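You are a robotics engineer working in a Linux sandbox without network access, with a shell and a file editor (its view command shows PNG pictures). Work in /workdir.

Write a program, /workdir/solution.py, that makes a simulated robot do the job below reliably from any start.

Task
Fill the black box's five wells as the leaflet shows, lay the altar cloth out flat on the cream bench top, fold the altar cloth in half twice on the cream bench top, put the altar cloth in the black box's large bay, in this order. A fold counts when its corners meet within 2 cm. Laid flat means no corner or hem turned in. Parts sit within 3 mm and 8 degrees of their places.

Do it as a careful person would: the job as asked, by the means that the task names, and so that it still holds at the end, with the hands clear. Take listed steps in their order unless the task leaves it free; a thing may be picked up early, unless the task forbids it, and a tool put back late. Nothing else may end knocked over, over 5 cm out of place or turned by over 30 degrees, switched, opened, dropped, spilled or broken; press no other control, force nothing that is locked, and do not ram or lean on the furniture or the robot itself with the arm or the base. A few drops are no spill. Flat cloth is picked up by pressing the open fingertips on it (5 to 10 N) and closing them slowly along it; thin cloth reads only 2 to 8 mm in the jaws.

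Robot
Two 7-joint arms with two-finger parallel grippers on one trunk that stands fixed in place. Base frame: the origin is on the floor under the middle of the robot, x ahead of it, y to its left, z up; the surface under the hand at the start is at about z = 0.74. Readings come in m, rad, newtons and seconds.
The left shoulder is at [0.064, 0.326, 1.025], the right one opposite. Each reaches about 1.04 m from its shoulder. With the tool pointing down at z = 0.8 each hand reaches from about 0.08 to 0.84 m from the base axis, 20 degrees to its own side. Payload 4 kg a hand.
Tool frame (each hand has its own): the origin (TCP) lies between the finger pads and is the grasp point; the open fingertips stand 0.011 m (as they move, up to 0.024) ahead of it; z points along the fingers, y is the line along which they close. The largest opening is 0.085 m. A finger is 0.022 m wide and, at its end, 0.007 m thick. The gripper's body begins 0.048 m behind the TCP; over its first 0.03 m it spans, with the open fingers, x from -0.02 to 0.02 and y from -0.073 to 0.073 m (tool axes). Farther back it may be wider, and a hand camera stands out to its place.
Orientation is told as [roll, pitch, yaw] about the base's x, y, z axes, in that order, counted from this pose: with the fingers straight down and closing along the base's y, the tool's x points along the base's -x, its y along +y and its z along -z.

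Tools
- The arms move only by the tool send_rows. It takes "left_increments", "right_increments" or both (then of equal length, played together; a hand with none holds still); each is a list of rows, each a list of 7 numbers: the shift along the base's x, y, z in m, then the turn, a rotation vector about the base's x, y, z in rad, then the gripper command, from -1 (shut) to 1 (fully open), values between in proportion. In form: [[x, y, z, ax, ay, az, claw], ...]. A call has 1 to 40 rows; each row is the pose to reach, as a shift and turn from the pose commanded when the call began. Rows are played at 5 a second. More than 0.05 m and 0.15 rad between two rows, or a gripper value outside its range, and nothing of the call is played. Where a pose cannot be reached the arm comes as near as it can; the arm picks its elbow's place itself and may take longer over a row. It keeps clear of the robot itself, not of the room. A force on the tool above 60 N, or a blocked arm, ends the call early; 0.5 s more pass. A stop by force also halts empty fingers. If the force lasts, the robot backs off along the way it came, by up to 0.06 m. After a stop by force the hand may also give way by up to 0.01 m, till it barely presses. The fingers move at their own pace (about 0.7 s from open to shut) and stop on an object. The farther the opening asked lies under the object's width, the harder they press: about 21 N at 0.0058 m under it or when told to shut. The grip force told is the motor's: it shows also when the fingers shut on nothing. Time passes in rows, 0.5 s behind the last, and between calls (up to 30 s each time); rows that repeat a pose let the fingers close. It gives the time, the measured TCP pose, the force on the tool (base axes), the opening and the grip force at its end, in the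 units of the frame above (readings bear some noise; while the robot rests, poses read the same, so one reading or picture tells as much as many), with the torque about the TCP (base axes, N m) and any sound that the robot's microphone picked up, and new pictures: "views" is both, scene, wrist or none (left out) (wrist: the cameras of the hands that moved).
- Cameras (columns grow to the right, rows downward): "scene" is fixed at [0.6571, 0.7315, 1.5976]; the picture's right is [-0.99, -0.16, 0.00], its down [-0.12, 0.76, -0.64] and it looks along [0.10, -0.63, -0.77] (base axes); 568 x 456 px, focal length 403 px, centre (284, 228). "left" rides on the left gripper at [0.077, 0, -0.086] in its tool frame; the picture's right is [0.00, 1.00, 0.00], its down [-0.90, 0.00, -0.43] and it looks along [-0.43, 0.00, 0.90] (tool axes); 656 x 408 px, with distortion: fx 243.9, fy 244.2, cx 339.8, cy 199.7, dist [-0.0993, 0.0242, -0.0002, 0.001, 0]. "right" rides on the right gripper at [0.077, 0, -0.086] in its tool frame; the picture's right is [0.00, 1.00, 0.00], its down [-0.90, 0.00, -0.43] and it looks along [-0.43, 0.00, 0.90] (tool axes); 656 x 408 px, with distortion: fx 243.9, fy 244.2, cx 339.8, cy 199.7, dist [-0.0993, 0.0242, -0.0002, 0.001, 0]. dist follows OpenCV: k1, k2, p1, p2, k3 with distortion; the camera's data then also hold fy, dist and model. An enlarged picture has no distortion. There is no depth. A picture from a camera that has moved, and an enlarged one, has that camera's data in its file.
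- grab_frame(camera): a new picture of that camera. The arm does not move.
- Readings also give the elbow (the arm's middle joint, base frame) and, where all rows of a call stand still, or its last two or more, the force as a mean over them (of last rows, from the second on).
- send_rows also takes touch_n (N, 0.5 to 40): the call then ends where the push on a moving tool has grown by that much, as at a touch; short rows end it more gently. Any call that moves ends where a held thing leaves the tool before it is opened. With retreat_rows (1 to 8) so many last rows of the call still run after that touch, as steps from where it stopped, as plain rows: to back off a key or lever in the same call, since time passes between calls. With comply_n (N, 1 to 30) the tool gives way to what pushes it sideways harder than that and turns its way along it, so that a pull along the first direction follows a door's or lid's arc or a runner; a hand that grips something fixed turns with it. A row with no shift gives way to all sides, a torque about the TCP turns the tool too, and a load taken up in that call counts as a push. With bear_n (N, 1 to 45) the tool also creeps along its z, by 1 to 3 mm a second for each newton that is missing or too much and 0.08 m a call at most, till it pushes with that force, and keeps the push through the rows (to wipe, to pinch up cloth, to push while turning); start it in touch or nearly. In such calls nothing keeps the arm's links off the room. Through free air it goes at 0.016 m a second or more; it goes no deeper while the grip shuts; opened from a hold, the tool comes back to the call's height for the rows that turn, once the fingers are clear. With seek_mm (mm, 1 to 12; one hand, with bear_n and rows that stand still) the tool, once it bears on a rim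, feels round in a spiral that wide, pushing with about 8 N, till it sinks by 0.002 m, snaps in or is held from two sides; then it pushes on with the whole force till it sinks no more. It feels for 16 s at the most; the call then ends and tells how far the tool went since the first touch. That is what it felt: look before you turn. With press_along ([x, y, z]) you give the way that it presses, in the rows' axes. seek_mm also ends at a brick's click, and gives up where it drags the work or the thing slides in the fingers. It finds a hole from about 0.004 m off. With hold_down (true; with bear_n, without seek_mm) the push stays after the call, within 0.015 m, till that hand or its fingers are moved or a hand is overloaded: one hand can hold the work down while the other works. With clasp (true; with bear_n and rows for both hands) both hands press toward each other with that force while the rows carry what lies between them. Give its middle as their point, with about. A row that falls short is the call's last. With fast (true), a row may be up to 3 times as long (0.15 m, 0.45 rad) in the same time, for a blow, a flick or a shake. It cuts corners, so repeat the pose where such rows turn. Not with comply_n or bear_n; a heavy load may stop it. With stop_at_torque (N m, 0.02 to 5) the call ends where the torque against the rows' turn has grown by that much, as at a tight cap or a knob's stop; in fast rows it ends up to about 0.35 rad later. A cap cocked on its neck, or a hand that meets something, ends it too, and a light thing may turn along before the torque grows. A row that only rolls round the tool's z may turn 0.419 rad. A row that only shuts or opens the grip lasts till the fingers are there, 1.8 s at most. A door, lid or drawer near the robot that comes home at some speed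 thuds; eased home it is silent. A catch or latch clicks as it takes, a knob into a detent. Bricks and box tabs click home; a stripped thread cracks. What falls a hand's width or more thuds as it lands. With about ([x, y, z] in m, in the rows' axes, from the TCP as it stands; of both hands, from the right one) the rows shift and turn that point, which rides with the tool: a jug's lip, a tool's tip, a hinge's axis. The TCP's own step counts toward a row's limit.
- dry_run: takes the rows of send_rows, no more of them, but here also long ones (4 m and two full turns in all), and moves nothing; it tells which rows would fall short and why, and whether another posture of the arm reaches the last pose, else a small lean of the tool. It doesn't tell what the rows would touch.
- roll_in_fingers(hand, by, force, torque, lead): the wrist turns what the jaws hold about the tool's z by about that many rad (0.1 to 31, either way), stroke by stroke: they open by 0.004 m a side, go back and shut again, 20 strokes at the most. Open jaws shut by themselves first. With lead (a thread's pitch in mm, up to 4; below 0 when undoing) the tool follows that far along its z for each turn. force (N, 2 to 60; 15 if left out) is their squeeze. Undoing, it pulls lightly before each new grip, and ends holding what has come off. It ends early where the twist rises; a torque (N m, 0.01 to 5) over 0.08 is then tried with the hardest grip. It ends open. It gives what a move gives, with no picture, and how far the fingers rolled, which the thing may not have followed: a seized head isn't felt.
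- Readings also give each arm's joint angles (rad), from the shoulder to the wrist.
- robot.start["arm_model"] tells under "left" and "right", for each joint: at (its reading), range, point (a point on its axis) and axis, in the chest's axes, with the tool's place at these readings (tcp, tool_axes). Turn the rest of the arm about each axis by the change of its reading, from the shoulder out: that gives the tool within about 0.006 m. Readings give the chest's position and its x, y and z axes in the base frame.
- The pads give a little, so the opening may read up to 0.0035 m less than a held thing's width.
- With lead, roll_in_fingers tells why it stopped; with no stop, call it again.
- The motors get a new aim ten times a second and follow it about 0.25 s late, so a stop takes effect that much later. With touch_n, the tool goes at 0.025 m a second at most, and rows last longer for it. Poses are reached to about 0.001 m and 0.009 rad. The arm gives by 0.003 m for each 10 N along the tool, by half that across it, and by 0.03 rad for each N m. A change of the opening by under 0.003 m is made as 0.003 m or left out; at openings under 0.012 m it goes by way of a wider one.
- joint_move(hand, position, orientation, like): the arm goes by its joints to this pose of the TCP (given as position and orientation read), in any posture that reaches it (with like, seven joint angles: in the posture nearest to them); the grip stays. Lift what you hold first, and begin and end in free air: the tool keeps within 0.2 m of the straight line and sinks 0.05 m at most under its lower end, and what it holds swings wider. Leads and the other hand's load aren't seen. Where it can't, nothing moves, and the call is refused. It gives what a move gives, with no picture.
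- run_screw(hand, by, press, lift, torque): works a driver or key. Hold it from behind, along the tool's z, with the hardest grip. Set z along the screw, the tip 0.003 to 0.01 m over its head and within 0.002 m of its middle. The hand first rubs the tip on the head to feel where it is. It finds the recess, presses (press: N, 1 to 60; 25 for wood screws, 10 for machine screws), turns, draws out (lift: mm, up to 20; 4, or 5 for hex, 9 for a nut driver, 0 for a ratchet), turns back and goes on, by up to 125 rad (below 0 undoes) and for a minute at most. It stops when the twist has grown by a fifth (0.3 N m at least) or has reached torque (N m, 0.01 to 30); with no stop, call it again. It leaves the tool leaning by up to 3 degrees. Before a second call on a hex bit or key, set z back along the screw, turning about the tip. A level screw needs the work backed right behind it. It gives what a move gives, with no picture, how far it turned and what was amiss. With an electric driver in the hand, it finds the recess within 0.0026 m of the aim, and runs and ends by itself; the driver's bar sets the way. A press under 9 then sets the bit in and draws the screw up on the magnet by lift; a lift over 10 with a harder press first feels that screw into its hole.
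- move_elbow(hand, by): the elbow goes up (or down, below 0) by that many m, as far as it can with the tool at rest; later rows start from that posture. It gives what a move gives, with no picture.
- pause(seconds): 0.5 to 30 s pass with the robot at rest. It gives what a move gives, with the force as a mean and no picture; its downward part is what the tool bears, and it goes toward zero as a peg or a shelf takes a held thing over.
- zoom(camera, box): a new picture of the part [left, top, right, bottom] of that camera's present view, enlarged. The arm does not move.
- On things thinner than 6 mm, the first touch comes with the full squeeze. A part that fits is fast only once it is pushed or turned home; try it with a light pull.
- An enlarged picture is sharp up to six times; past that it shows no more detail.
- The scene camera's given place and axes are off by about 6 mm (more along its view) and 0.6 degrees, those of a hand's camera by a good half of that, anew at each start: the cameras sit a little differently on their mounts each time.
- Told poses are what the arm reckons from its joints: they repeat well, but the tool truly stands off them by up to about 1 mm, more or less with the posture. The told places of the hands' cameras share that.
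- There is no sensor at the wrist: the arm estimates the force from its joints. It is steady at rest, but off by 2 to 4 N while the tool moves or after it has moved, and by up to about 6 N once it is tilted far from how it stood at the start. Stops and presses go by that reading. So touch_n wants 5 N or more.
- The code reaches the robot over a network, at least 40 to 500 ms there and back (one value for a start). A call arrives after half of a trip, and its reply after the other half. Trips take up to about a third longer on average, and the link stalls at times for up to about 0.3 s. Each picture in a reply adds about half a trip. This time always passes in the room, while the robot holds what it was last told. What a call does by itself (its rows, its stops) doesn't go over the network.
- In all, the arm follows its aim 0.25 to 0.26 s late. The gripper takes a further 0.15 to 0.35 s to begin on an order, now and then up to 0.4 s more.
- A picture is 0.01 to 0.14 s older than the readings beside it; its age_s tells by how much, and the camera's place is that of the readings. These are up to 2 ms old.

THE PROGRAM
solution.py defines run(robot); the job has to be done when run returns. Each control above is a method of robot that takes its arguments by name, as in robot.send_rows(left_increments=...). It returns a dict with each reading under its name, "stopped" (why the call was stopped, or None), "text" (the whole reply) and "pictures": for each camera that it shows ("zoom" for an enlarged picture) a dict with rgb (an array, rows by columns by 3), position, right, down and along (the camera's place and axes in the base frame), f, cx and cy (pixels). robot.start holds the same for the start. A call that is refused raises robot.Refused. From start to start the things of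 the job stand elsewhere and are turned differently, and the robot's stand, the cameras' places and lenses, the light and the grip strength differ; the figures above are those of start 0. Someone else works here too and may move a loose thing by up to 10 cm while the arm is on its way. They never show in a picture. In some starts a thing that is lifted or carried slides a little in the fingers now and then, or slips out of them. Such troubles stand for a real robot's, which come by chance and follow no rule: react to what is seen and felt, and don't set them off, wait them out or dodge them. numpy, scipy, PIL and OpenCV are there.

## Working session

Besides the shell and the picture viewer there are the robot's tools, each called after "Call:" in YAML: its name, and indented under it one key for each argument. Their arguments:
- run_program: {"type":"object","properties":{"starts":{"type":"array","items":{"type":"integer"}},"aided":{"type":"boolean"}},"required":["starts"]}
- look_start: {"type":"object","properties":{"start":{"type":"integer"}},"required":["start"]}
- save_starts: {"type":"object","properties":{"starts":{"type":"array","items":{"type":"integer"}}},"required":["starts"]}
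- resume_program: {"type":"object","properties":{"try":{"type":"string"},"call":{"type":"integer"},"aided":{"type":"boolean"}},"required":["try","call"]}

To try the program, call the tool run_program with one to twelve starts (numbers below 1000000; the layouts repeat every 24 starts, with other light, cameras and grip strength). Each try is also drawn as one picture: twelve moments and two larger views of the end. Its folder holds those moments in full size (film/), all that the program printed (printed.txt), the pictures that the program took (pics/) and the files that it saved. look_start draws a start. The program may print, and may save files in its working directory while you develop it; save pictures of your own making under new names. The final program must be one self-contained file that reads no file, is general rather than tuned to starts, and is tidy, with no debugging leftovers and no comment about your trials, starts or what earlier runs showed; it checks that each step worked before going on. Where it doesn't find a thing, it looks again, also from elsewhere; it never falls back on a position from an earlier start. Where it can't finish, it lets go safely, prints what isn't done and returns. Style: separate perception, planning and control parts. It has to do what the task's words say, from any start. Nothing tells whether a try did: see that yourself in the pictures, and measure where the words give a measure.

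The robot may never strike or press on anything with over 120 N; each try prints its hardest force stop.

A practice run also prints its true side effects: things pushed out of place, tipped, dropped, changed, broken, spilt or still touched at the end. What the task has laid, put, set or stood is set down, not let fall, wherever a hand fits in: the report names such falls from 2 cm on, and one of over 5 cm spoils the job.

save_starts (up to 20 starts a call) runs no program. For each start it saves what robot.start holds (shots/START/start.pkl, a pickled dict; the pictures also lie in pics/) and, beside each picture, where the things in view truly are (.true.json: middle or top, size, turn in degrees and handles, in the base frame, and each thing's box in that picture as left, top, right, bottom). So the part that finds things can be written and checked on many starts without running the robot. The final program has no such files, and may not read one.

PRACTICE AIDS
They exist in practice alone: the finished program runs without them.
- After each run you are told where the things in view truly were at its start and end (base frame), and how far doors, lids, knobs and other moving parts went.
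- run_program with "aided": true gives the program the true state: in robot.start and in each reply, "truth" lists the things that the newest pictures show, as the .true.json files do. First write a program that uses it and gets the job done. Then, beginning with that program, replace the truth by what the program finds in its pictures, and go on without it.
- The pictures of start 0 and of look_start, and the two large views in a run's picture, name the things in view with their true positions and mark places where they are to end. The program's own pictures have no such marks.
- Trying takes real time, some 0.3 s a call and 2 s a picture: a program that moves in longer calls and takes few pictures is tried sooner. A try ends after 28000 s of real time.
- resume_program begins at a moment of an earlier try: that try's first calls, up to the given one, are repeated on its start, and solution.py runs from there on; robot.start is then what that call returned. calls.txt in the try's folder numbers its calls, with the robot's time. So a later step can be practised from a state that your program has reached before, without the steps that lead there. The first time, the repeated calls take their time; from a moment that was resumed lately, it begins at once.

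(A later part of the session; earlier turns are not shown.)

```bash
cd /workdir && for f in x0 e2 e3 e4 e5 e6 e7 e8 e9 e10 e11 e12 e13; do echo "#### $f"; cat dev/$f.py; done | cut -c1-260
```

```text
#### x0
import numpy as np, cv2, pickle, time
from scipy.spatial.transform import Rotation as Rot
R0=np.diag([-1.,1,-1])
def rot(v): return Rot.from_rotvec(v).as_matrix()
def tool(yaw=0,lean=0,head=0):
    "yaw about z; then lean so that the fingers point toward heading head"
    return rot(lean*np.array([np.sin(head),-np.cos(head),0]))@rot([0,0,yaw])@R0
class X:
    def __init__(s,robot):
        s.r=robot; s.last=robot.start; s.g={h:robot.start[h+'_opening']/0.0425-1 for h in('left','right')}
        s.g={h:(1 if v>0.95 else -1 if v<-0.7 else v) for h,v in s.g.items()}
        s.n=0
    def pose(s,h):
        return np.array(s.last[h+'_position']),Rot.from_euler('xyz',s.last[h+'_orientation']).as_matrix()@R0
    def rows(s,h,way,n=None,v=0.04,w=0.12):
        p0,R_0=s.pose(h); out=[]; p,R,g=p0,R_0,s.g[h]
        for wp in way:
            p1=p if wp[0] is None else np.array(wp[0],float); R1=R if len(wp)<2 or wp[1] is None else wp[1]; g1=g if len(wp)<3 or wp[2] is None else wp[2]
            rv=Rot.from_matrix(R1@R.T).as_rotvec()
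            k=wp[3] if len(wp)>3 else max(1,int(np.ceil(max(np.linalg.norm(p1-p)/v,np.linalg.norm(rv)/w))))
            for i in range(1,k+1):
                t=i/k
                out.append(list(p+(p1-p)*t-p0)+list(Rot.from_matrix(rot(rv*t)@R@R_0.T).as_rotvec())+[g+(g1-g)*t])
            p,R,g=p1,R1,g1
        return out
    def go(s,left=None,right=None,v=0.04,w=0.12,say=True,**kw):
        a={}
        if left: a['left']=s.rows('left',left,v=v,w=w)
        if right: a['right']=s.rows('right',right,v=v,w=w)
        n=max(len(r) for r in a.values()); P0={h:s.pose(h)[0] for h in a}
        for h in a:
            a[h]+= [a[h][-1]]*(n-len(a[h])); s.g[h]=a[h][-1][6]
        t=time.time()
        s.last=s.r.send_rows(**{h+'_increments':[[float(x) for x in r] for r in a[h]] for h in a},**kw); s.n+=1
        if say: s.say(list(a))
        if not any(k in kw for k in('touch_n','bear_n')):
            err={h:np.linalg.norm(s.pose(h)[0]-P0[h]-a[h][-1][:3]) for h in a}
            if s.last['stopped'] or max(err.values())>0.0095: print('  !!',s.n,s.last['stopped'],{h:round(v,3) for h,v in err.items()},[l for l in s.last['text'].split('\n') if 'short' in l or 'clear' in l][:2])
        return s.last
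    def say(s,hs):
        L=s.last
        print('#%d t=%.1f'%(s.n,L['time_s']),'stop:',L['stopped'],*['| %s p%s o%s F%s op%.4f ff%.0f'%(h[0],L[h+'_position'],L[h+'_orientation'],L[h+'_contact_force'],L[h+'_opening'],L[h+'_finger_force']) for h in hs])
    def pic(s,c):
        r=s.r.grab_frame(camera=c); s.n+=1
        if 'truth' in r: s.truth={t['name']:t for t in r['truth']}
        return r['pictures'][c]
    def zoom(s,c,b):
        r=s.r.zoom(camera=c,box=b); s.n+=1
        return r['pictures']['zoom']
    def cloth(s):
        s.pic('scene'); t=s.truth.get('altar cloth'); print('   cloth',t and {k:t[k] for k in t if k in('own_corners','lies_open','top_z')}); return t and np.array(t['own_corners'])
PI=np.pi
def G(w): return w/0.0425-1
def flip(x):
    x.go(left=[(None,tool(1.5)),(None,tool(PI))],right=[(None,tool(-1.5)),(None,tool(PI))],w=0.14,say=False)
def pinch(x,h,p,R,w=0.03,f=7,n=8):
    x.go(**{h:[([p[0],p[1],0.80],R,G(w)),([p[0],p[1],0.775],)]},say=False)
    x.go(**{h:[([p[0],p[1],0.745],None,None,6)]},touch_n=5)
    x.go(**{h:[(None,None,None,1),(None,None,-1,n),(None,None,None,2)]},bear_n=f)
def corners(x):
    for t in x.last.get('truth',[]):
        if t['name']=='altar cloth': return np.array(t['own_corners']),t['lies_open']
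    return None,None
def pinch(x,h,p,R,w=0.03,f=7,n=2,say=False):
    x.go(**{h:[([p[0],p[1],0.80],R,G(w)),([p[0],p[1],0.774],)]},say=False)
    x.go(**{h:[([p[0],p[1],0.755],None,None,3)]},touch_n=5,say=False); z=x.last[h+'_position'][2]; t=x.last['time_s']
    x.go(**{h:[(None,None,None,1),(None,None,-1,n),(None,None,None,1)]},bear_n=f,say=False)
    print('pinch',h,'w',w,'touch z',z,'then',x.last[h+'_position'],'op',x.last[h+'_opening'],x.last[h+'_finger_force'],'dt %.1f'%(x.last['time_s']-t))
def show(x,tag=''):
    c,o=corners(x)
    print(tag,'open',o,' '.join('(%.3f %.3f %.3f)'%tuple(p) for p in c),'sides',np.round([np.linalg.norm(c[i]-c[(i+1)%4]) for i in range(4)],3)); return c
def put(x,h,p,w=0.04,R=None):
    x.go(**{h:[([p[0],p[1],0.769],R)]},say=False,v=0.025)
    x.go(**{h:[(None,None,G(w),1),(None,None,None,1),([p[0],p[1],0.83],)]},say=False)
def dirv(a): return np.array([np.cos(a),np.sin(a),0])
def ang(v): return np.arctan2(v[1],v[0])
def arc(p,q,H,n=10,z0=0.768,z1=0.775):
    out=[]
    for i in range(1,n+1):
        t=PI*i/n; s=(1-np.cos(t))/2
        r=p+(q-p)*s; out.append([r[0],r[1],z0+(z1-z0)*s+H*np.sin(t)])
    return out
def pinch2(x,P,R,w=0.04,f=7,n=2):
    x.go(**{h:[([P[h][0],P[h][1],0.82],R[h],G(w)),([P[h][0],P[h][1],0.774],)] for h in P},say=False)
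    for h in P:
        x.go(**{h:[([P[h][0],P[h][1],0.755],None,None,3)]},touch_n=5,say=False); z=x.last[h+'_position'][2]; t=x.last['time_s']
        x.go(**{h:[(None,None,None,1),(None,None,-1,n),(None,None,None,1)]},bear_n=f,say=False)
        print('pinch',h,'w',w,'touch z',z,'then',x.last[h+'_position'],'op',x.last[h+'_opening'],x.last[h+'_finger_force'],'dt %.1f'%(x.last['time_s']-t))
        x.go(**{h:[(x.pose(h)[0]+[0,0,0.008],)]},say=False)
def grab(x,h,i,R,w=0.04,f=7,n=3,k=0.035,tries=3,toward=None):
    for _ in range(tries):
        c,_o=corners(x); ctr=c.mean(0) if toward is None else toward
        p=c[i]+(ctr-c[i])/np.linalg.norm(ctr-c[i])*k
        x.go(**{h:[([p[0],p[1],0.80],R,G(w)),([p[0],p[1],0.774],)]},say=False)
        x.go(**{h:[([p[0],p[1],0.755],None,None,3)]},touch_n=5,say=False); z=x.last[h+'_position'][2]; t=x.last['time_s']
        x.go(**{h:[(None,None,None,1),(None,None,-1,n),(None,None,None,1)]},bear_n=f,say=False)
        print('pinch',h,'w',w,'touch z',z,'then',x.last[h+'_position'],'op',x.last[h+'_opening'],x.last[h+'_finger_force'],'dt %.1f'%(x.last['time_s']-t))
        x.go(**{h:[(x.pose(h)[0]+[0,0,0.01],)]},say=False); show(x,'  ')
        if x.last[h+'_opening']>0.001: return True
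        x.go(**{h:[(x.pose(h)[0]+[0,0,0.02],None,G(w))]},say=False)
def project(pic,P):
    d=np.array(P)-pic['position']; z=d@pic['along']
    return np.array([pic['cx']+pic['f']*(d@pic['right'])/z,pic['cy']+pic['f']*(d@pic['down'])/z])
def camof(x,h):
    p,R=x.pose(h)
    return dict(position=p+R@[0.077,0,-0.086],right=R@[0,1,0],down=R@[-0.9025,0,-0.4307],along=R@[-0.4307,0,0.9025],f=243.9,cx=339.8,cy=199.7)
def peek(x,h,P,half=55):
    u,v=project(camof(x,h),P); u=np.clip(u,half+1,655-half); v=np.clip(v,half*0.62+1,407-half*0.62)
    return x.zoom(h,[int(u-half),int(v-half*0.62),int(u+half),int(v+half*0.62)])
def unit(v): v=np.array(v,float); v[2]=0; return v/np.linalg.norm(v)
def grabp(x,h,p,R,w=0.04,f=7,n=3,up=0.006):
    x.go(**{h:[([p[0],p[1],0.79],R,G(w)),([p[0],p[1],0.774],)]},say=False)
    x.go(**{h:[([p[0],p[1],0.755],None,None,3)]},touch_n=5,say=False); z=x.last[h+'_position'][2]; t=x.last['time_s']
    x.go(**{h:[(None,None,None,1),(None,None,-1,n),(None,None,None,1)]},bear_n=f,say=False)
    x.go(**{h:[(x.pose(h)[0]+[0,0,up],None,None,3)]},say=False)
    print('pinch',h,'touch z',z,'op',x.last[h+'_opening'],x.last[h+'_finger_force'],'dt %.1f'%(x.last['time_s']-t))
def rel(x,h,i,d,e):
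    c,_=corners(x); r=c[i]-x.pose(h)[0]; return '%s corner-tcp d %.3f e %.3f z %.3f'%(h,r@d,r@e,r[2])
def pin(x,h,p,R,w=0.04,f=9,n=4,up=0.008):
    x.go(**{h:[([p[0],p[1],0.79],R,G(w)),([p[0],p[1],0.773],)]},say=False)
    x.go(**{h:[([p[0],p[1],0.755],None,None,3)]},touch_n=6,say=False)
    x.go(**{h:[(None,None,None,4),(None,None,-1,n),(None,None,None,1)]},bear_n=f,say=False)
    x.go(**{h:[(x.pose(h)[0]+[0,0,up],None,None,2),(None,None,None,2)]},say=False)
    print('pin',h,x.last[h+'_opening'],x.last[h+'_finger_force'])
    return x.last[h+'_opening']>0.0006
def pinc(x,h,idx,d,e,R,w=0.04,o=-0.004,side=0.02,**k):
    for _ in range(3):
        c,_o=corners(x); q=idx(c) if callable(idx) else c[idx]
        if pin(x,h,q+d*(o+w/2)+e*side,R,w,**k): return True
        x.go(**{h:[(x.pose(h)[0]+[0,0,0.015],None,G(w))]},say=False)
def pull(x,h,i,t,k=0.03,hi=0.80):
    for _ in range(3):
        c,_o=corners(x); ctr=c.mean(0); b=unit(ctr-c[i]); a=ang(b); p=c[i]+b*k
        head=a if np.cos(a)>0 else a+PI
        head=(head+PI)%(2*PI)-PI
        if p[0]>0.76: head=np.clip(head,-0.6,0.6)
        R=tool(PI+head,0.5 if p[0]>0.76 or t[0]>0.76 else 0.25,head)
        if pin(x,h,p,R,0.045): break
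        x.go(**{h:[(x.pose(h)[0]+[0,0,0.015],None,G(0.045))]},say=False)
    c,_o=corners(x); q=x.pose(h)[0]; t=q+(np.array(t)-c[i])*[1,1,0]
    x.go(**{h:[([(t[0]+q[0])/2,(t[1]+q[1])/2,hi],),([t[0],t[1],0.78],),([t[0],t[1],0.770],),(None,None,G(0.045),1),([t[0],t[1],0.81],)]},v=0.025,say=False)
    show(x,'pull%d'%i)
def tipoff(l): return 0.022*np.sin(l)-0.011*np.cos(l)
def laypath(m,t,n=14):
    return [m+(t-m)*np.array([1-np.cos(s),1-np.cos(s),np.sin(s)])*0.5+(t-m)*0.5*s/(PI/2) for s in np.linspace(0,PI/2,n)[1:]]
def gaps(c): return 'gaps '+' '.join('%d%d:%.3f'%(i,j,np.linalg.norm(c[i]-c[j])) for i in range(4) for j in range(i+1,4) if np.linalg.norm(c[i]-c[j])<0.1)
def purple(rgb):
    r,g,b=[rgb[...,i].astype(float) for i in range(3)]
    return ((b>g*1.35+4)&(r>g*1.1)&(b>25)).astype(np.uint8)
def ray(pic,u,v):
    K=np.array([[pic['f'],0,pic['cx']],[0,pic.get('fy',pic['f']),pic['cy']],[0,0,1]])
    a,b=cv2.undistortPoints(np.array([[[u,v]]],float),K,np.array(pic.get('dist',[0,0,0,0,0]),float))[0,0]
    r=a*np.array(pic['right'])+b*np.array(pic['down'])+np.array(pic['along']); return r/np.linalg.norm(r)
def ridge_end(x,h,L=0.147):
    pic=x.pic(h); m=cv2.morphologyEx(purple(pic['rgb']),cv2.MORPH_OPEN,np.ones((3,3)))
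    n,lab,st,_=cv2.connectedComponentsWithStats(m); m=lab==1+st[1:,4].argmax()
    v,u=np.nonzero(m[:,280:400]); u=u+280; top=v.min(); uu=u[v<top+8].mean()
    o=np.array(pic['position']); r=ray(pic,uu,top); p,R=x.pose(h); g=p+R@[0,0,0.008]
    b=(g-o)@r; t=b+np.sqrt(max(0,L*L-((g-o)@(g-o)-b*b)))
    return g,o+t*r
#### e2
def run(robot):
    x=X(robot); T={t['name']:t for t in robot.start['truth']}
    c=np.array(T['altar cloth']['own_corners'])
    flip(x)
    t=time.time()
    pinch(x,'left',c[0]+[0.02,-0.012,0],tool(PI),0.03)
    x.pic('left')
    x.go(left=[([c[0,0]+0.02,c[0,1],0.79],)],views='both')
    x.go(left=[([c[0,0]+0.02,c[0,1]+0.06,0.79],)],views='both')
    c=x.cloth()
    pinch(x,'right',c[1]+[0.005,0.02,0],tool(PI+0.8,0.35,0.8),0.03)
    x.pic('right')
    x.go(right=[([c[1,0],c[1,1],0.79],)],views='both')
    x.go(left=[([0.62,0.43,1.15],tool(PI))],right=[([0.62,0.15,1.15],tool(PI))],views='both')
    x.cloth()
#### e3
def run(robot):
    x=X(robot); T={t['name']:t for t in robot.start['truth']}
    c=np.array(T['altar cloth']['own_corners'])
    flip(x)
    a=0.75; d=np.array([np.cos(a),np.sin(a),0])
    x.go(left=[([0.70,0.36,0.86],tool(PI,0.0,0),None)],say=False)
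    x.go(left=[([0.70,0.40,0.88],tool(PI/2+0.2,0.5,-PI/2),None)],say=False)
    pinch(x,'right',c[2]+d*0.035,tool(PI+a-PI/2+0.0,0.3,a-PI/2+PI/2*0) if 0 else tool(PI+a,0.3,a),0.04)
    print(corners(x))
    x.go(right=[(x.pose('right')[0]+[0,0,0.04],)],views='wrist'); x.pic('left')
    print(corners(x))
    x.go(right=[([0.62,0.05,0.86],)],views='wrist'); x.pic('left')
    c,_=corners(x); print(c)
    x.go(left=[([0.70,0.30,0.9],tool(PI,0.3,0))],views='wrist')
#### e4
def run(robot):
    x=X(robot)
    put(x,'right',[0.66,-0.0]); c=show(x,'put c2')
    x.go(right=[([0.55,-0.1,0.95],)],say=False)
    x.pic('left')
    a=ang(c[1]-c[3])+PI
    pinch(x,'left',c[0]+dirv(-1.2)*0.035,tool(PI-1.2,0.0,0),0.04)
    x.go(left=[(x.pose('left')[0]+[0,0,0.02],)],say=False); x.pic('left')
    x.go(left=[([0.78,0.46,0.79],tool(PI-1.6,0.2,0))],v=0.025,say=False)
    show(x,'pulled')
    put(x,'left',[0.78,0.47]); c=show(x,'put c0')
    x.go(left=[([0.70,0.30,0.95],tool(PI,0.4,0))],views='wrist',say=False)
    a=ang(c[3]-c[1])
    pinch(x,'left',c[1]+dirv(a)*0.035,tool(PI+a,0.0,a),0.04)
    x.go(left=[(x.pose('left')[0]+[0,0,0.02],)],say=False); x.pic('left')
    t=(c[0]+c[2])/2-dirv(a)*(0.22-0.03); print(t)
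    x.go(left=[([t[0],t[1],0.785],)],v=0.025,say=False)
    put(x,'left',t); c=show(x,'put c1')
    x.go(left=[([0.70,0.30,0.95],tool(PI,0.4,0))],views='wrist',say=False)
#### e5
def run(robot):
    x=X(robot); x.pic('left'); c=show(x,'start')
    x.go(right=[([0.55,-0.05,0.90],tool(PI+0.9,0.7,0.9),1)],say=False)
    m=(c[0]+c[1])/2; n=(c[2]+c[3])/2; a=ang(n-m); d=dirv(a)
    R=tool(PI+a+PI/2)
    pinch(x,'left',m+d*0.02,R,0.04)
    x.pic('left')
    A=arc(m+d*0.02,n-d*0.02,0.12,12)
    x.go(left=[(p,None,None,1) for p in A[:5]],say=False); show(x,'top'); x.pic('right'); x.pic('left')
    x.go(right=[([0.45,-0.1,0.95],tool(PI+0.9,0.6,0.9),1)],say=False)
    x.go(left=[(p,None,None,1) for p in A[5:]],say=False); show(x,'down'); x.pic('right')
    x.go(left=[(None,None,G(0.04),1),(None,None,None,1),(x.pose('left')[0]+[0,0,0.06],)],say=False); show(x,'released')
    x.go(left=[([0.70,0.25,0.95],tool(PI,0.4,0),1)],views='wrist',say=False); x.pic('right')
#### e6
def run(robot):
    x=X(robot); x.pic('left'); c=show(x,'start')
    ctr=c.mean(0); 
    ar=ang(ctr-c[2]); al=ang(c[3]-ctr)
    x.go(left=[([0.75,0.3,0.88],tool(PI+al,0.5,al))],right=[([0.55,0.1,0.88],tool(PI+ar,0.6,ar))],say=False)
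    grab(x,'left',3,tool(PI+al,0.5,al),0.04,k=0.035)
    grab(x,'right',2,tool(PI+ar,0.6,ar),0.04,k=0.035)
    c=show(x,'held'); ctr=c.mean(0); inn=lambda i,k: c[i]+(ctr-c[i])/np.linalg.norm(ctr-c[i])*k
    A=arc(x.pose('right')[0],inn(1,0.025),0.11,12); B=arc(x.pose('left')[0],inn(0,0.025),0.11,12)
    x.go(right=[(p,None,None,1) for p in A[:6]],left=[(p,None,None,1) for p in B[:6]],views='wrist'); show(x,'top')
    x.go(right=[(p,None,None,1) for p in A[6:]],left=[(p,None,None,1) for p in B[6:]],views='wrist'); show(x,'down')
    x.go(**{h:[(None,None,G(0.04),1),(None,None,None,1),(x.pose(h)[0]+[0,0,0.06],)] for h in('left','right')},say=False,views='wrist'); show(x,'released')
    x.go(right=[([0.45,-0.1,0.95],tool(PI+0.9,0.6,0.9),1)],left=[([0.62,0.35,0.90],tool(PI,0.3,0),1)],say=False); x.pic('left')
#### e7
def run(robot):
    x=X(robot); x.pic('left'); c=show(x,'start')
    a=ang(c[3]-c[2])
    x.go(left=[([0.75,0.3,0.88],tool(PI+a,0.4,a))],right=[([0.72,-0.0,0.80],tool(PI+0.7,1.0,0.7),1)],say=False)
    for (w,din,side,lean,f) in [(0.03,0.010,0.015,0.4,7),(0.04,0.015,0.015,0.4,7),(0.022,0.008,0.015,0.4,7),(0.03,0.018,0.02,0.4,7),(0.04,0.008,0.02,0.4,7)]:
        c,_=corners(x); e=c[2]-c[3]; e[2]=0; e/=np.linalg.norm(e); d=np.array([e[1],-e[0],0]); a=ang(-e)
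        p=c[3]+d*din+e*side; R=tool(PI+a,lean,a); h='left'
        x.go(left=[([p[0],p[1],0.79],R,G(w)),([p[0],p[1],0.774],)],say=False)
        x.go(left=[([p[0],p[1],0.755],None,None,3)],touch_n=5,say=False); z=x.last[h+'_position'][2]; t=x.last['time_s']
        x.go(left=[(None,None,None,1),(None,None,-1,3),(None,None,None,1)],bear_n=f,say=False)
        print('PINCH',w,din,side,lean,'z',z,x.last[h+'_position'][2],'op',x.last[h+'_opening'],x.last[h+'_finger_force'],'dt %.1f'%(x.last['time_s']-t))
        x.go(left=[(x.pose(h)[0]+[0,0,0.03],)],say=False)
        c1,_=corners(x); q=x.pose(h)[0]; r=c1[3]-q
        print('   corner-tcp d %.3f e %.3f z %.3f'%(r@d,r@e,r[2]),'moved',np.round((c1-c)[:3,:2]*1000).tolist(),x.last[h+'_opening'])
        peek(x,'right',q-[0,0,0.03],45)
        x.go(left=[([p[0],p[1],0.769],)],say=False)
        x.go(left=[(None,None,G(w),1),(None,None,None,1),([p[0],p[1],0.81],)],say=False)
        c2=show(x,'   back')
#### e8
def run(robot):
    x=X(robot); x.pic('left'); c=show(x,'start')
    e=unit(c[3]-c[2]); d=np.array([-e[1],e[0],0]); a=ang(e)
    RL=tool(PI+a,0.45,a); RR=tool(PI+a,0.6,a)
    x.go(left=[([0.75,0.3,0.88],RL)],right=[([0.55,0.1,0.88],RR)],say=False)
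    pinc(x,'left',3,d,-e,RL); c=show(x)
    pinc(x,'right',2,d,e,RR); c=show(x)
    print(rel(x,'left',3,d,e),rel(x,'right',2,d,e))
    pl,pr=x.pose('left')[0],x.pose('right')[0]; span=np.linalg.norm((pl-pr)[:2]); print('span',span)
    e2=unit(c[0]-c[1]); m=(c[0]+c[1])/2-d*0.02
    A=arc(pr,m-e2*span/2,0.10,12,0.772,0.78); B=arc(pl,m+e2*span/2,0.10,12,0.772,0.78)
    RR2=rot(0.25*e)@RR
    x.go(right=[(p,None,None,1) for p in A[:5]]+[(A[5],RR2,None,2)],left=[(p,None,None,1) for p in B[:5]]+[(B[5],None,None,2)]); c=show(x,'top')
    x.go(right=[(p,None,None,1) for p in A[6:]],left=[(p,None,None,1) for p in B[6:]],views='wrist'); show(x,'down')
    print(rel(x,'left',3,d,e),rel(x,'right',2,d,e))
    x.go(**{h:[(None,None,G(0.06),1),(None,None,None,2)] for h in('left','right')},say=False,views='wrist'); show(x,'opened')
    x.go(**{h:[(x.pose(h)[0]+[0,0,0.06],)] for h in('left','right')},say=False,views='wrist'); c=show(x,'released')
    print('miss',[np.round([(c[i]-c[j])@d,(c[i]-c[j])@e],3) for i,j in((3,0),(2,1))])
    x.go(right=[([0.45,-0.1,0.95],tool(PI+0.9,0.6,0.9),1)],left=[([0.62,0.35,0.90],tool(PI,0.3,0),1)],say=False); x.pic('left')
#### e9
def raw(x,h,dz,g,n=1,**kw):
    x.last=x.r.send_rows(**{h+'_increments':[[0,0,dz,0,0,0,g]]*n},**kw); x.g[h]=g
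def run(robot):
    x=X(robot); x.pic('left'); c=show(x,'start')
    a=ang(c[3]-c[2]); h='left'
    x.go(left=[([0.75,0.3,0.88],tool(PI+a,0.4,a))],say=False)
    for (w,din,side,lean,zp) in [(0.04,0.012,0.018,0.45,0.766),(0.04,0.012,0.018,0.45,0.763),(0.04,0.028,0.018,0.45,0.766)]:
        c,_=corners(x); e=c[2]-c[3]; e[2]=0; e/=np.linalg.norm(e); d=np.array([e[1],-e[0],0]); a=ang(-e)
        p=c[3]+d*din+e*side; R=tool(PI+a,lean,a)
        x.go(left=[([p[0],p[1],0.79],R,G(w)),([p[0],p[1],0.774],)],say=False)
        F0=np.array(x.last['left_contact_force'])
        def tr(tag):
            L=x.last; r=corners(x)[0][3]-c[3]
            print(tag,'t%.1f z%.4f Fz%.1f Fd%.1f Mx%.2f op%.4f ff%.0f corner d%.0f e%.0f z%.0f'%(L['time_s'],L['left_position'][2],L['left_contact_force'][2],np.dot(L['left_contact_force'],d),np.dot(L['left_moment'],e),L['left_opening'],L['left_finger_force'],
        print('PINCH',w,din,side,lean,zp); tr('above')
        z=0.774
        for z1 in (0.768,zp):
            raw(x,h,z1-z,G(w),2); z=z1; tr('z')
        for ww in (0.03,0.02,0.012,0):
            raw(x,h,0,G(ww)); tr('w')
        raw(x,h,0.012,-1,2); tr('up')
        x.go(left=[([p[0],p[1],0.769],)],say=False)
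        x.go(left=[(None,None,G(w),1),(None,None,None,1),([p[0],p[1],0.80],)],say=False)
#### e10
def pin(x,h,p,R,w,f,n):
    x.go(**{h:[([p[0],p[1],0.80],R,G(w)),([p[0],p[1],0.771],)]},say=False)
    x.go(**{h:[(None,None,None,2)]},bear_n=f,say=False); z=x.last[h+'_position'][2]; t=x.last['time_s']; F=x.last[h+'_contact_force'][2]
    x.go(**{h:[(None,None,None,1),(None,None,-1,n),(None,None,None,1)]},bear_n=f,say=False)
    dt=x.last['time_s']-t; op=x.last[h+'_opening']; ff=x.last[h+'_finger_force']
    x.go(**{h:[(x.pose(h)[0]+[0,0,0.02],None,None,2),(None,None,None,1)]},say=False)
    return dict(z=z,F=F,dt=round(dt,1),op0=op,ff0=ff,op=x.last[h+'_opening'],ff=x.last[h+'_finger_force'])
def run(robot):
    import json
    x=X(robot); h='left'; rng=np.random.default_rng(int(1e4*abs(sum(robot.start['left_position']))))
    x.go(left=[(None,tool(1.5)),(None,tool(PI))],w=0.14,say=False)
    c,_=corners(x); ctr0=np.array([0.69,c.mean(0)[1],0]); off=c[2]-[0.648,0.178,0.741]
    def pull(i,a,t):
        for k in range(3):
            c,_=corners(x); p=c[i]+dirv(a)*0.035
            R=tool(PI+a if np.cos(a)>-0.3 else a,0.2,a if np.cos(a)>-0.3 else a+PI)
            r=pin(x,h,p,R,0.045,9,3)
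            if r['op']>0.001: break
        t=np.array(t)+off
        x.go(left=[([(t[0]+p[0])/2,(t[1]+p[1])/2,0.82],),([t[0],t[1],0.785],)],v=0.025,say=False); put(x,h,t); return corners(x)[1]
    o=[pull(2,0.75,[0.62,0.05,0]),pull(0,-1.2,[0.76,0.47,0])]
    c,_=corners(x); a=ang(c[3]-c[1]); o.append(pull(1,a,(c[0]+c[2])/2-dirv(a)*0.18-off))
    log=open('log.jsonl','w'); print(o)
    for k in range(26):
        c,op=corners(x); ctr=c.mean(0)
        i=k%4 if k%8<4 else (k*3)%4
        # edges at this corner
        u,v=unit(c[(i+1)%4]-c[i]),unit(c[(i-1)%4]-c[i])
        d,e=(u,v) if abs(u[1])>abs(v[1]) else (v,u)
        e=unit(e-d*(e@d)); a=ang(e if e[0]>0 else -e)
        w=rng.choice([0.035,0.045,0.055]); o=rng.choice([-0.010,-0.004,0.002,0.008]); side=rng.choice([0.012,0.02,0.028]); f=rng.choice([6,9,13]); n=rng.choice([1,3,6])
        lean=rng.choice([0.35,0.6]) if c[i][0]>0.74 else rng.choice([0,0,0.3,0.6])
        if c[i][0]>0.83: lean=0.6
        p=c[i]+d*(o+w/2)+e*side
        r=pin(x,h,p,tool(PI+a,lean,a),float(w),float(f),int(n))
        c1,_=corners(x); q=c1[i]-x.pose(h)[0]
        r.update(i=i,w=float(w),o=float(o),side=float(side),f=float(f),n=int(n),lean=float(lean),out=bool(e[0]<0),open=op,cz=float(c[i][2]),cd=round(q@d,4),ce=round(q@e,4),cz1=round(q[2],4),moved=round(float(np.linalg.norm((c1-c)[(i+2)%4])),4),miss=round(float
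        log.write(json.dumps(r)+'\n'); log.flush()
        b=unit(c[i]-ctr); t=ctr0+b*0.221
        t=x.pose(h)[0]+(t-c1[i])*[1,1,0] if r['op']>0.001 else x.pose(h)[0]
        if (t-p)@b<0: t=t-b*((t-p)@b)
        x.go(left=[([t[0],t[1],0.78],),([t[0],t[1],0.770],),(None,None,G(w),1),([t[0],t[1],0.80],)],say=False)
#### e11
def run(robot):
    x=X(robot); x.pic('left'); c=show(x,'start')
    T={2:[0.52,0.0,0],3:[0.83,0.0,0],0:[0.83,0.31,0],1:[0.52,0.31,0]}
    x.go(left=[([0.65,0.25,0.85],tool(PI,0.3,0))],say=False)
    for i in (2,3,0,1,2): pull(x,'left',i,T[i])
    x.go(left=[([0.72,0.28,0.88],tool(PI,0.5,0))],right=[([0.70,-0.05,0.88],tool(PI,0.6,0))],views='wrist')
#### e12
import os
DIN=0.011; O=-0.002; W=0.04; ENDLEAN=1.35; BACK=0.008; ZE=0.764
def tipoff(l): return 0.022*np.sin(l)-0.011*np.cos(l)
def run(robot):
    print(os.getcwd(), os.path.exists('/workdir/dev'))
    x=X(robot); x.last=robot.pause(seconds=0.5); c=show(x,'start')
    d=unit(c[1]+c[2]-c[0]-c[3]); e=np.array([d[1],-d[0],0]); a=ang(-d)   # e points left
    RL=tool(PI+a,0.45,a); RR=tool(PI+a,0.65,a)
    pinc(x,'left',0,-e,d,RL,W,O,DIN+tipoff(0.45))
    pinc(x,'right',3,e,d,RR,W,O,DIN+tipoff(0.65)); c=show(x)
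    print(rel(x,'left',0,d,e),rel(x,'right',3,d,e))
    pl,pr=x.pose('left')[0],x.pose('right')[0]; span=np.linalg.norm((pl-pr)[:2]); print('span',span)
    e2=unit(c[1]-c[2]); m=(c[1]+c[2])/2-d*BACK
    A=arc(pr,m-e2*span/2,0.10,12,0.772,ZE); B=arc(pl,m+e2*span/2,0.10,12,0.772,ZE)
    Rs=lambda l0,i: tool(PI+a,l0+(ENDLEAN-l0)*(i+1)/12,a)
    x.go(right=[(p,Rs(0.65,i),None,1) for i,p in enumerate(A)],left=[(p,Rs(0.45,i),None,1) for i,p in enumerate(B)],views='wrist'); c=show(x,'down')
    print(rel(x,'left',0,d,e),rel(x,'right',3,d,e))
    x.go(**{h:[(None,None,G(0.05),1),(None,None,None,2)] for h in('left','right')},say=False,views='wrist'); show(x,'opened')
    print(rel(x,'left',0,d,e),rel(x,'right',3,d,e))
    x.go(**{h:[(x.pose(h)[0]+[0,0,0.06]+d*0.03,)] for h in('left','right')},say=False); c=show(x,'released')
    print('miss',[np.round([(c[i]-c[j])@d,(c[i]-c[j])@e],3) for i,j in((0,1),(3,2))])
    x.go(right=[([0.45,-0.15,0.95],tool(PI+0.9,0.6,0.9),1)],left=[([0.55,0.16,0.87],tool(PI,0.4,0),1)],say=False); x.pic('left')
#### e13
def tipoff(l): return 0.022*np.sin(l)-0.011*np.cos(l)
def run(robot):
    x=X(robot); x.last=robot.pause(seconds=0.5); c=show(x,'start')
    d=unit(c[0]+c[3]-c[1]-c[2]); e=np.array([-d[1],d[0],0]); a=ang(d)   # e points left
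    hl,hr=a-PI/4,a+PI/4
    RL=tool(PI+hl,LEAN,hl); RR=tool(PI+hr,LEAN,hr)
    x.go(left=[([0.52,0.3,0.86],RL)],right=[([0.55,0.0,0.86],RR)],say=False)
    pinc(x,'left',1,dirv(hl),0*d,RL,W,K-tipoff(LEAN)-W/2,0)
    pinc(x,'right',2,dirv(hr),0*d,RR,W,K-tipoff(LEAN)-W/2,0); c=show(x)
    print(rel(x,'left',1,d,e),rel(x,'right',2,d,e))
    pl,pr=x.pose('left')[0],x.pose('right')[0]; span=np.linalg.norm((pl-pr)[:2]); print('span',span)
    RL=rot([0,0,-YAW])@RL; RR=rot([0,0,YAW])@RR
    m=(pl+pr)/2+d*0.02; m[2]=0.765+0.16; span=SPAN
    x.go(left=[(m+e*span/2,RL)],right=[(m-e*span/2,RR)],v=0.02,views='wrist'); c=show(x,'up')
    print(rel(x,'left',1,d,e),rel(x,'right',2,d,e))
    e2=unit(c[0]-c[3]); t=(c[0]+c[3])/2-d*BACK; t[2]=ZE
    P=[m+(t-m)*np.array([np.sin(s),np.sin(s),1-np.cos(s)]) for s in np.linspace(0,PI/2,11)[1:]]
    x.go(left=[(p+e2*span/2,None,None,1) for p in P],right=[(p-e2*span/2,None,None,1) for p in P],views='wrist'); c=show(x,'down')
    print(rel(x,'left',1,d,e),rel(x,'right',2,d,e))
    x.go(**{h:[(None,None,G(0.045),1),(None,None,None,2)] for h in('left','right')},say=False,views='wrist'); show(x,'opened')
    print(rel(x,'left',1,d,e),rel(x,'right',2,d,e))
    x.go(**{h:[(x.pose(h)[0]+[0,0,0.06],)] for h in('left','right')},say=False); c=show(x,'released')
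    print('miss',[np.round([(c[i]-c[j])@d,(c[i]-c[j])@e],3) for i,j in((1,0),(2,3))])
    x.go(right=[([0.45,-0.15,0.95],tool(PI+0.9,0.6,0.9),1)],left=[([0.55,0.16,0.87],tool(PI,0.4,0),1)],say=False); x.pic('left')
```

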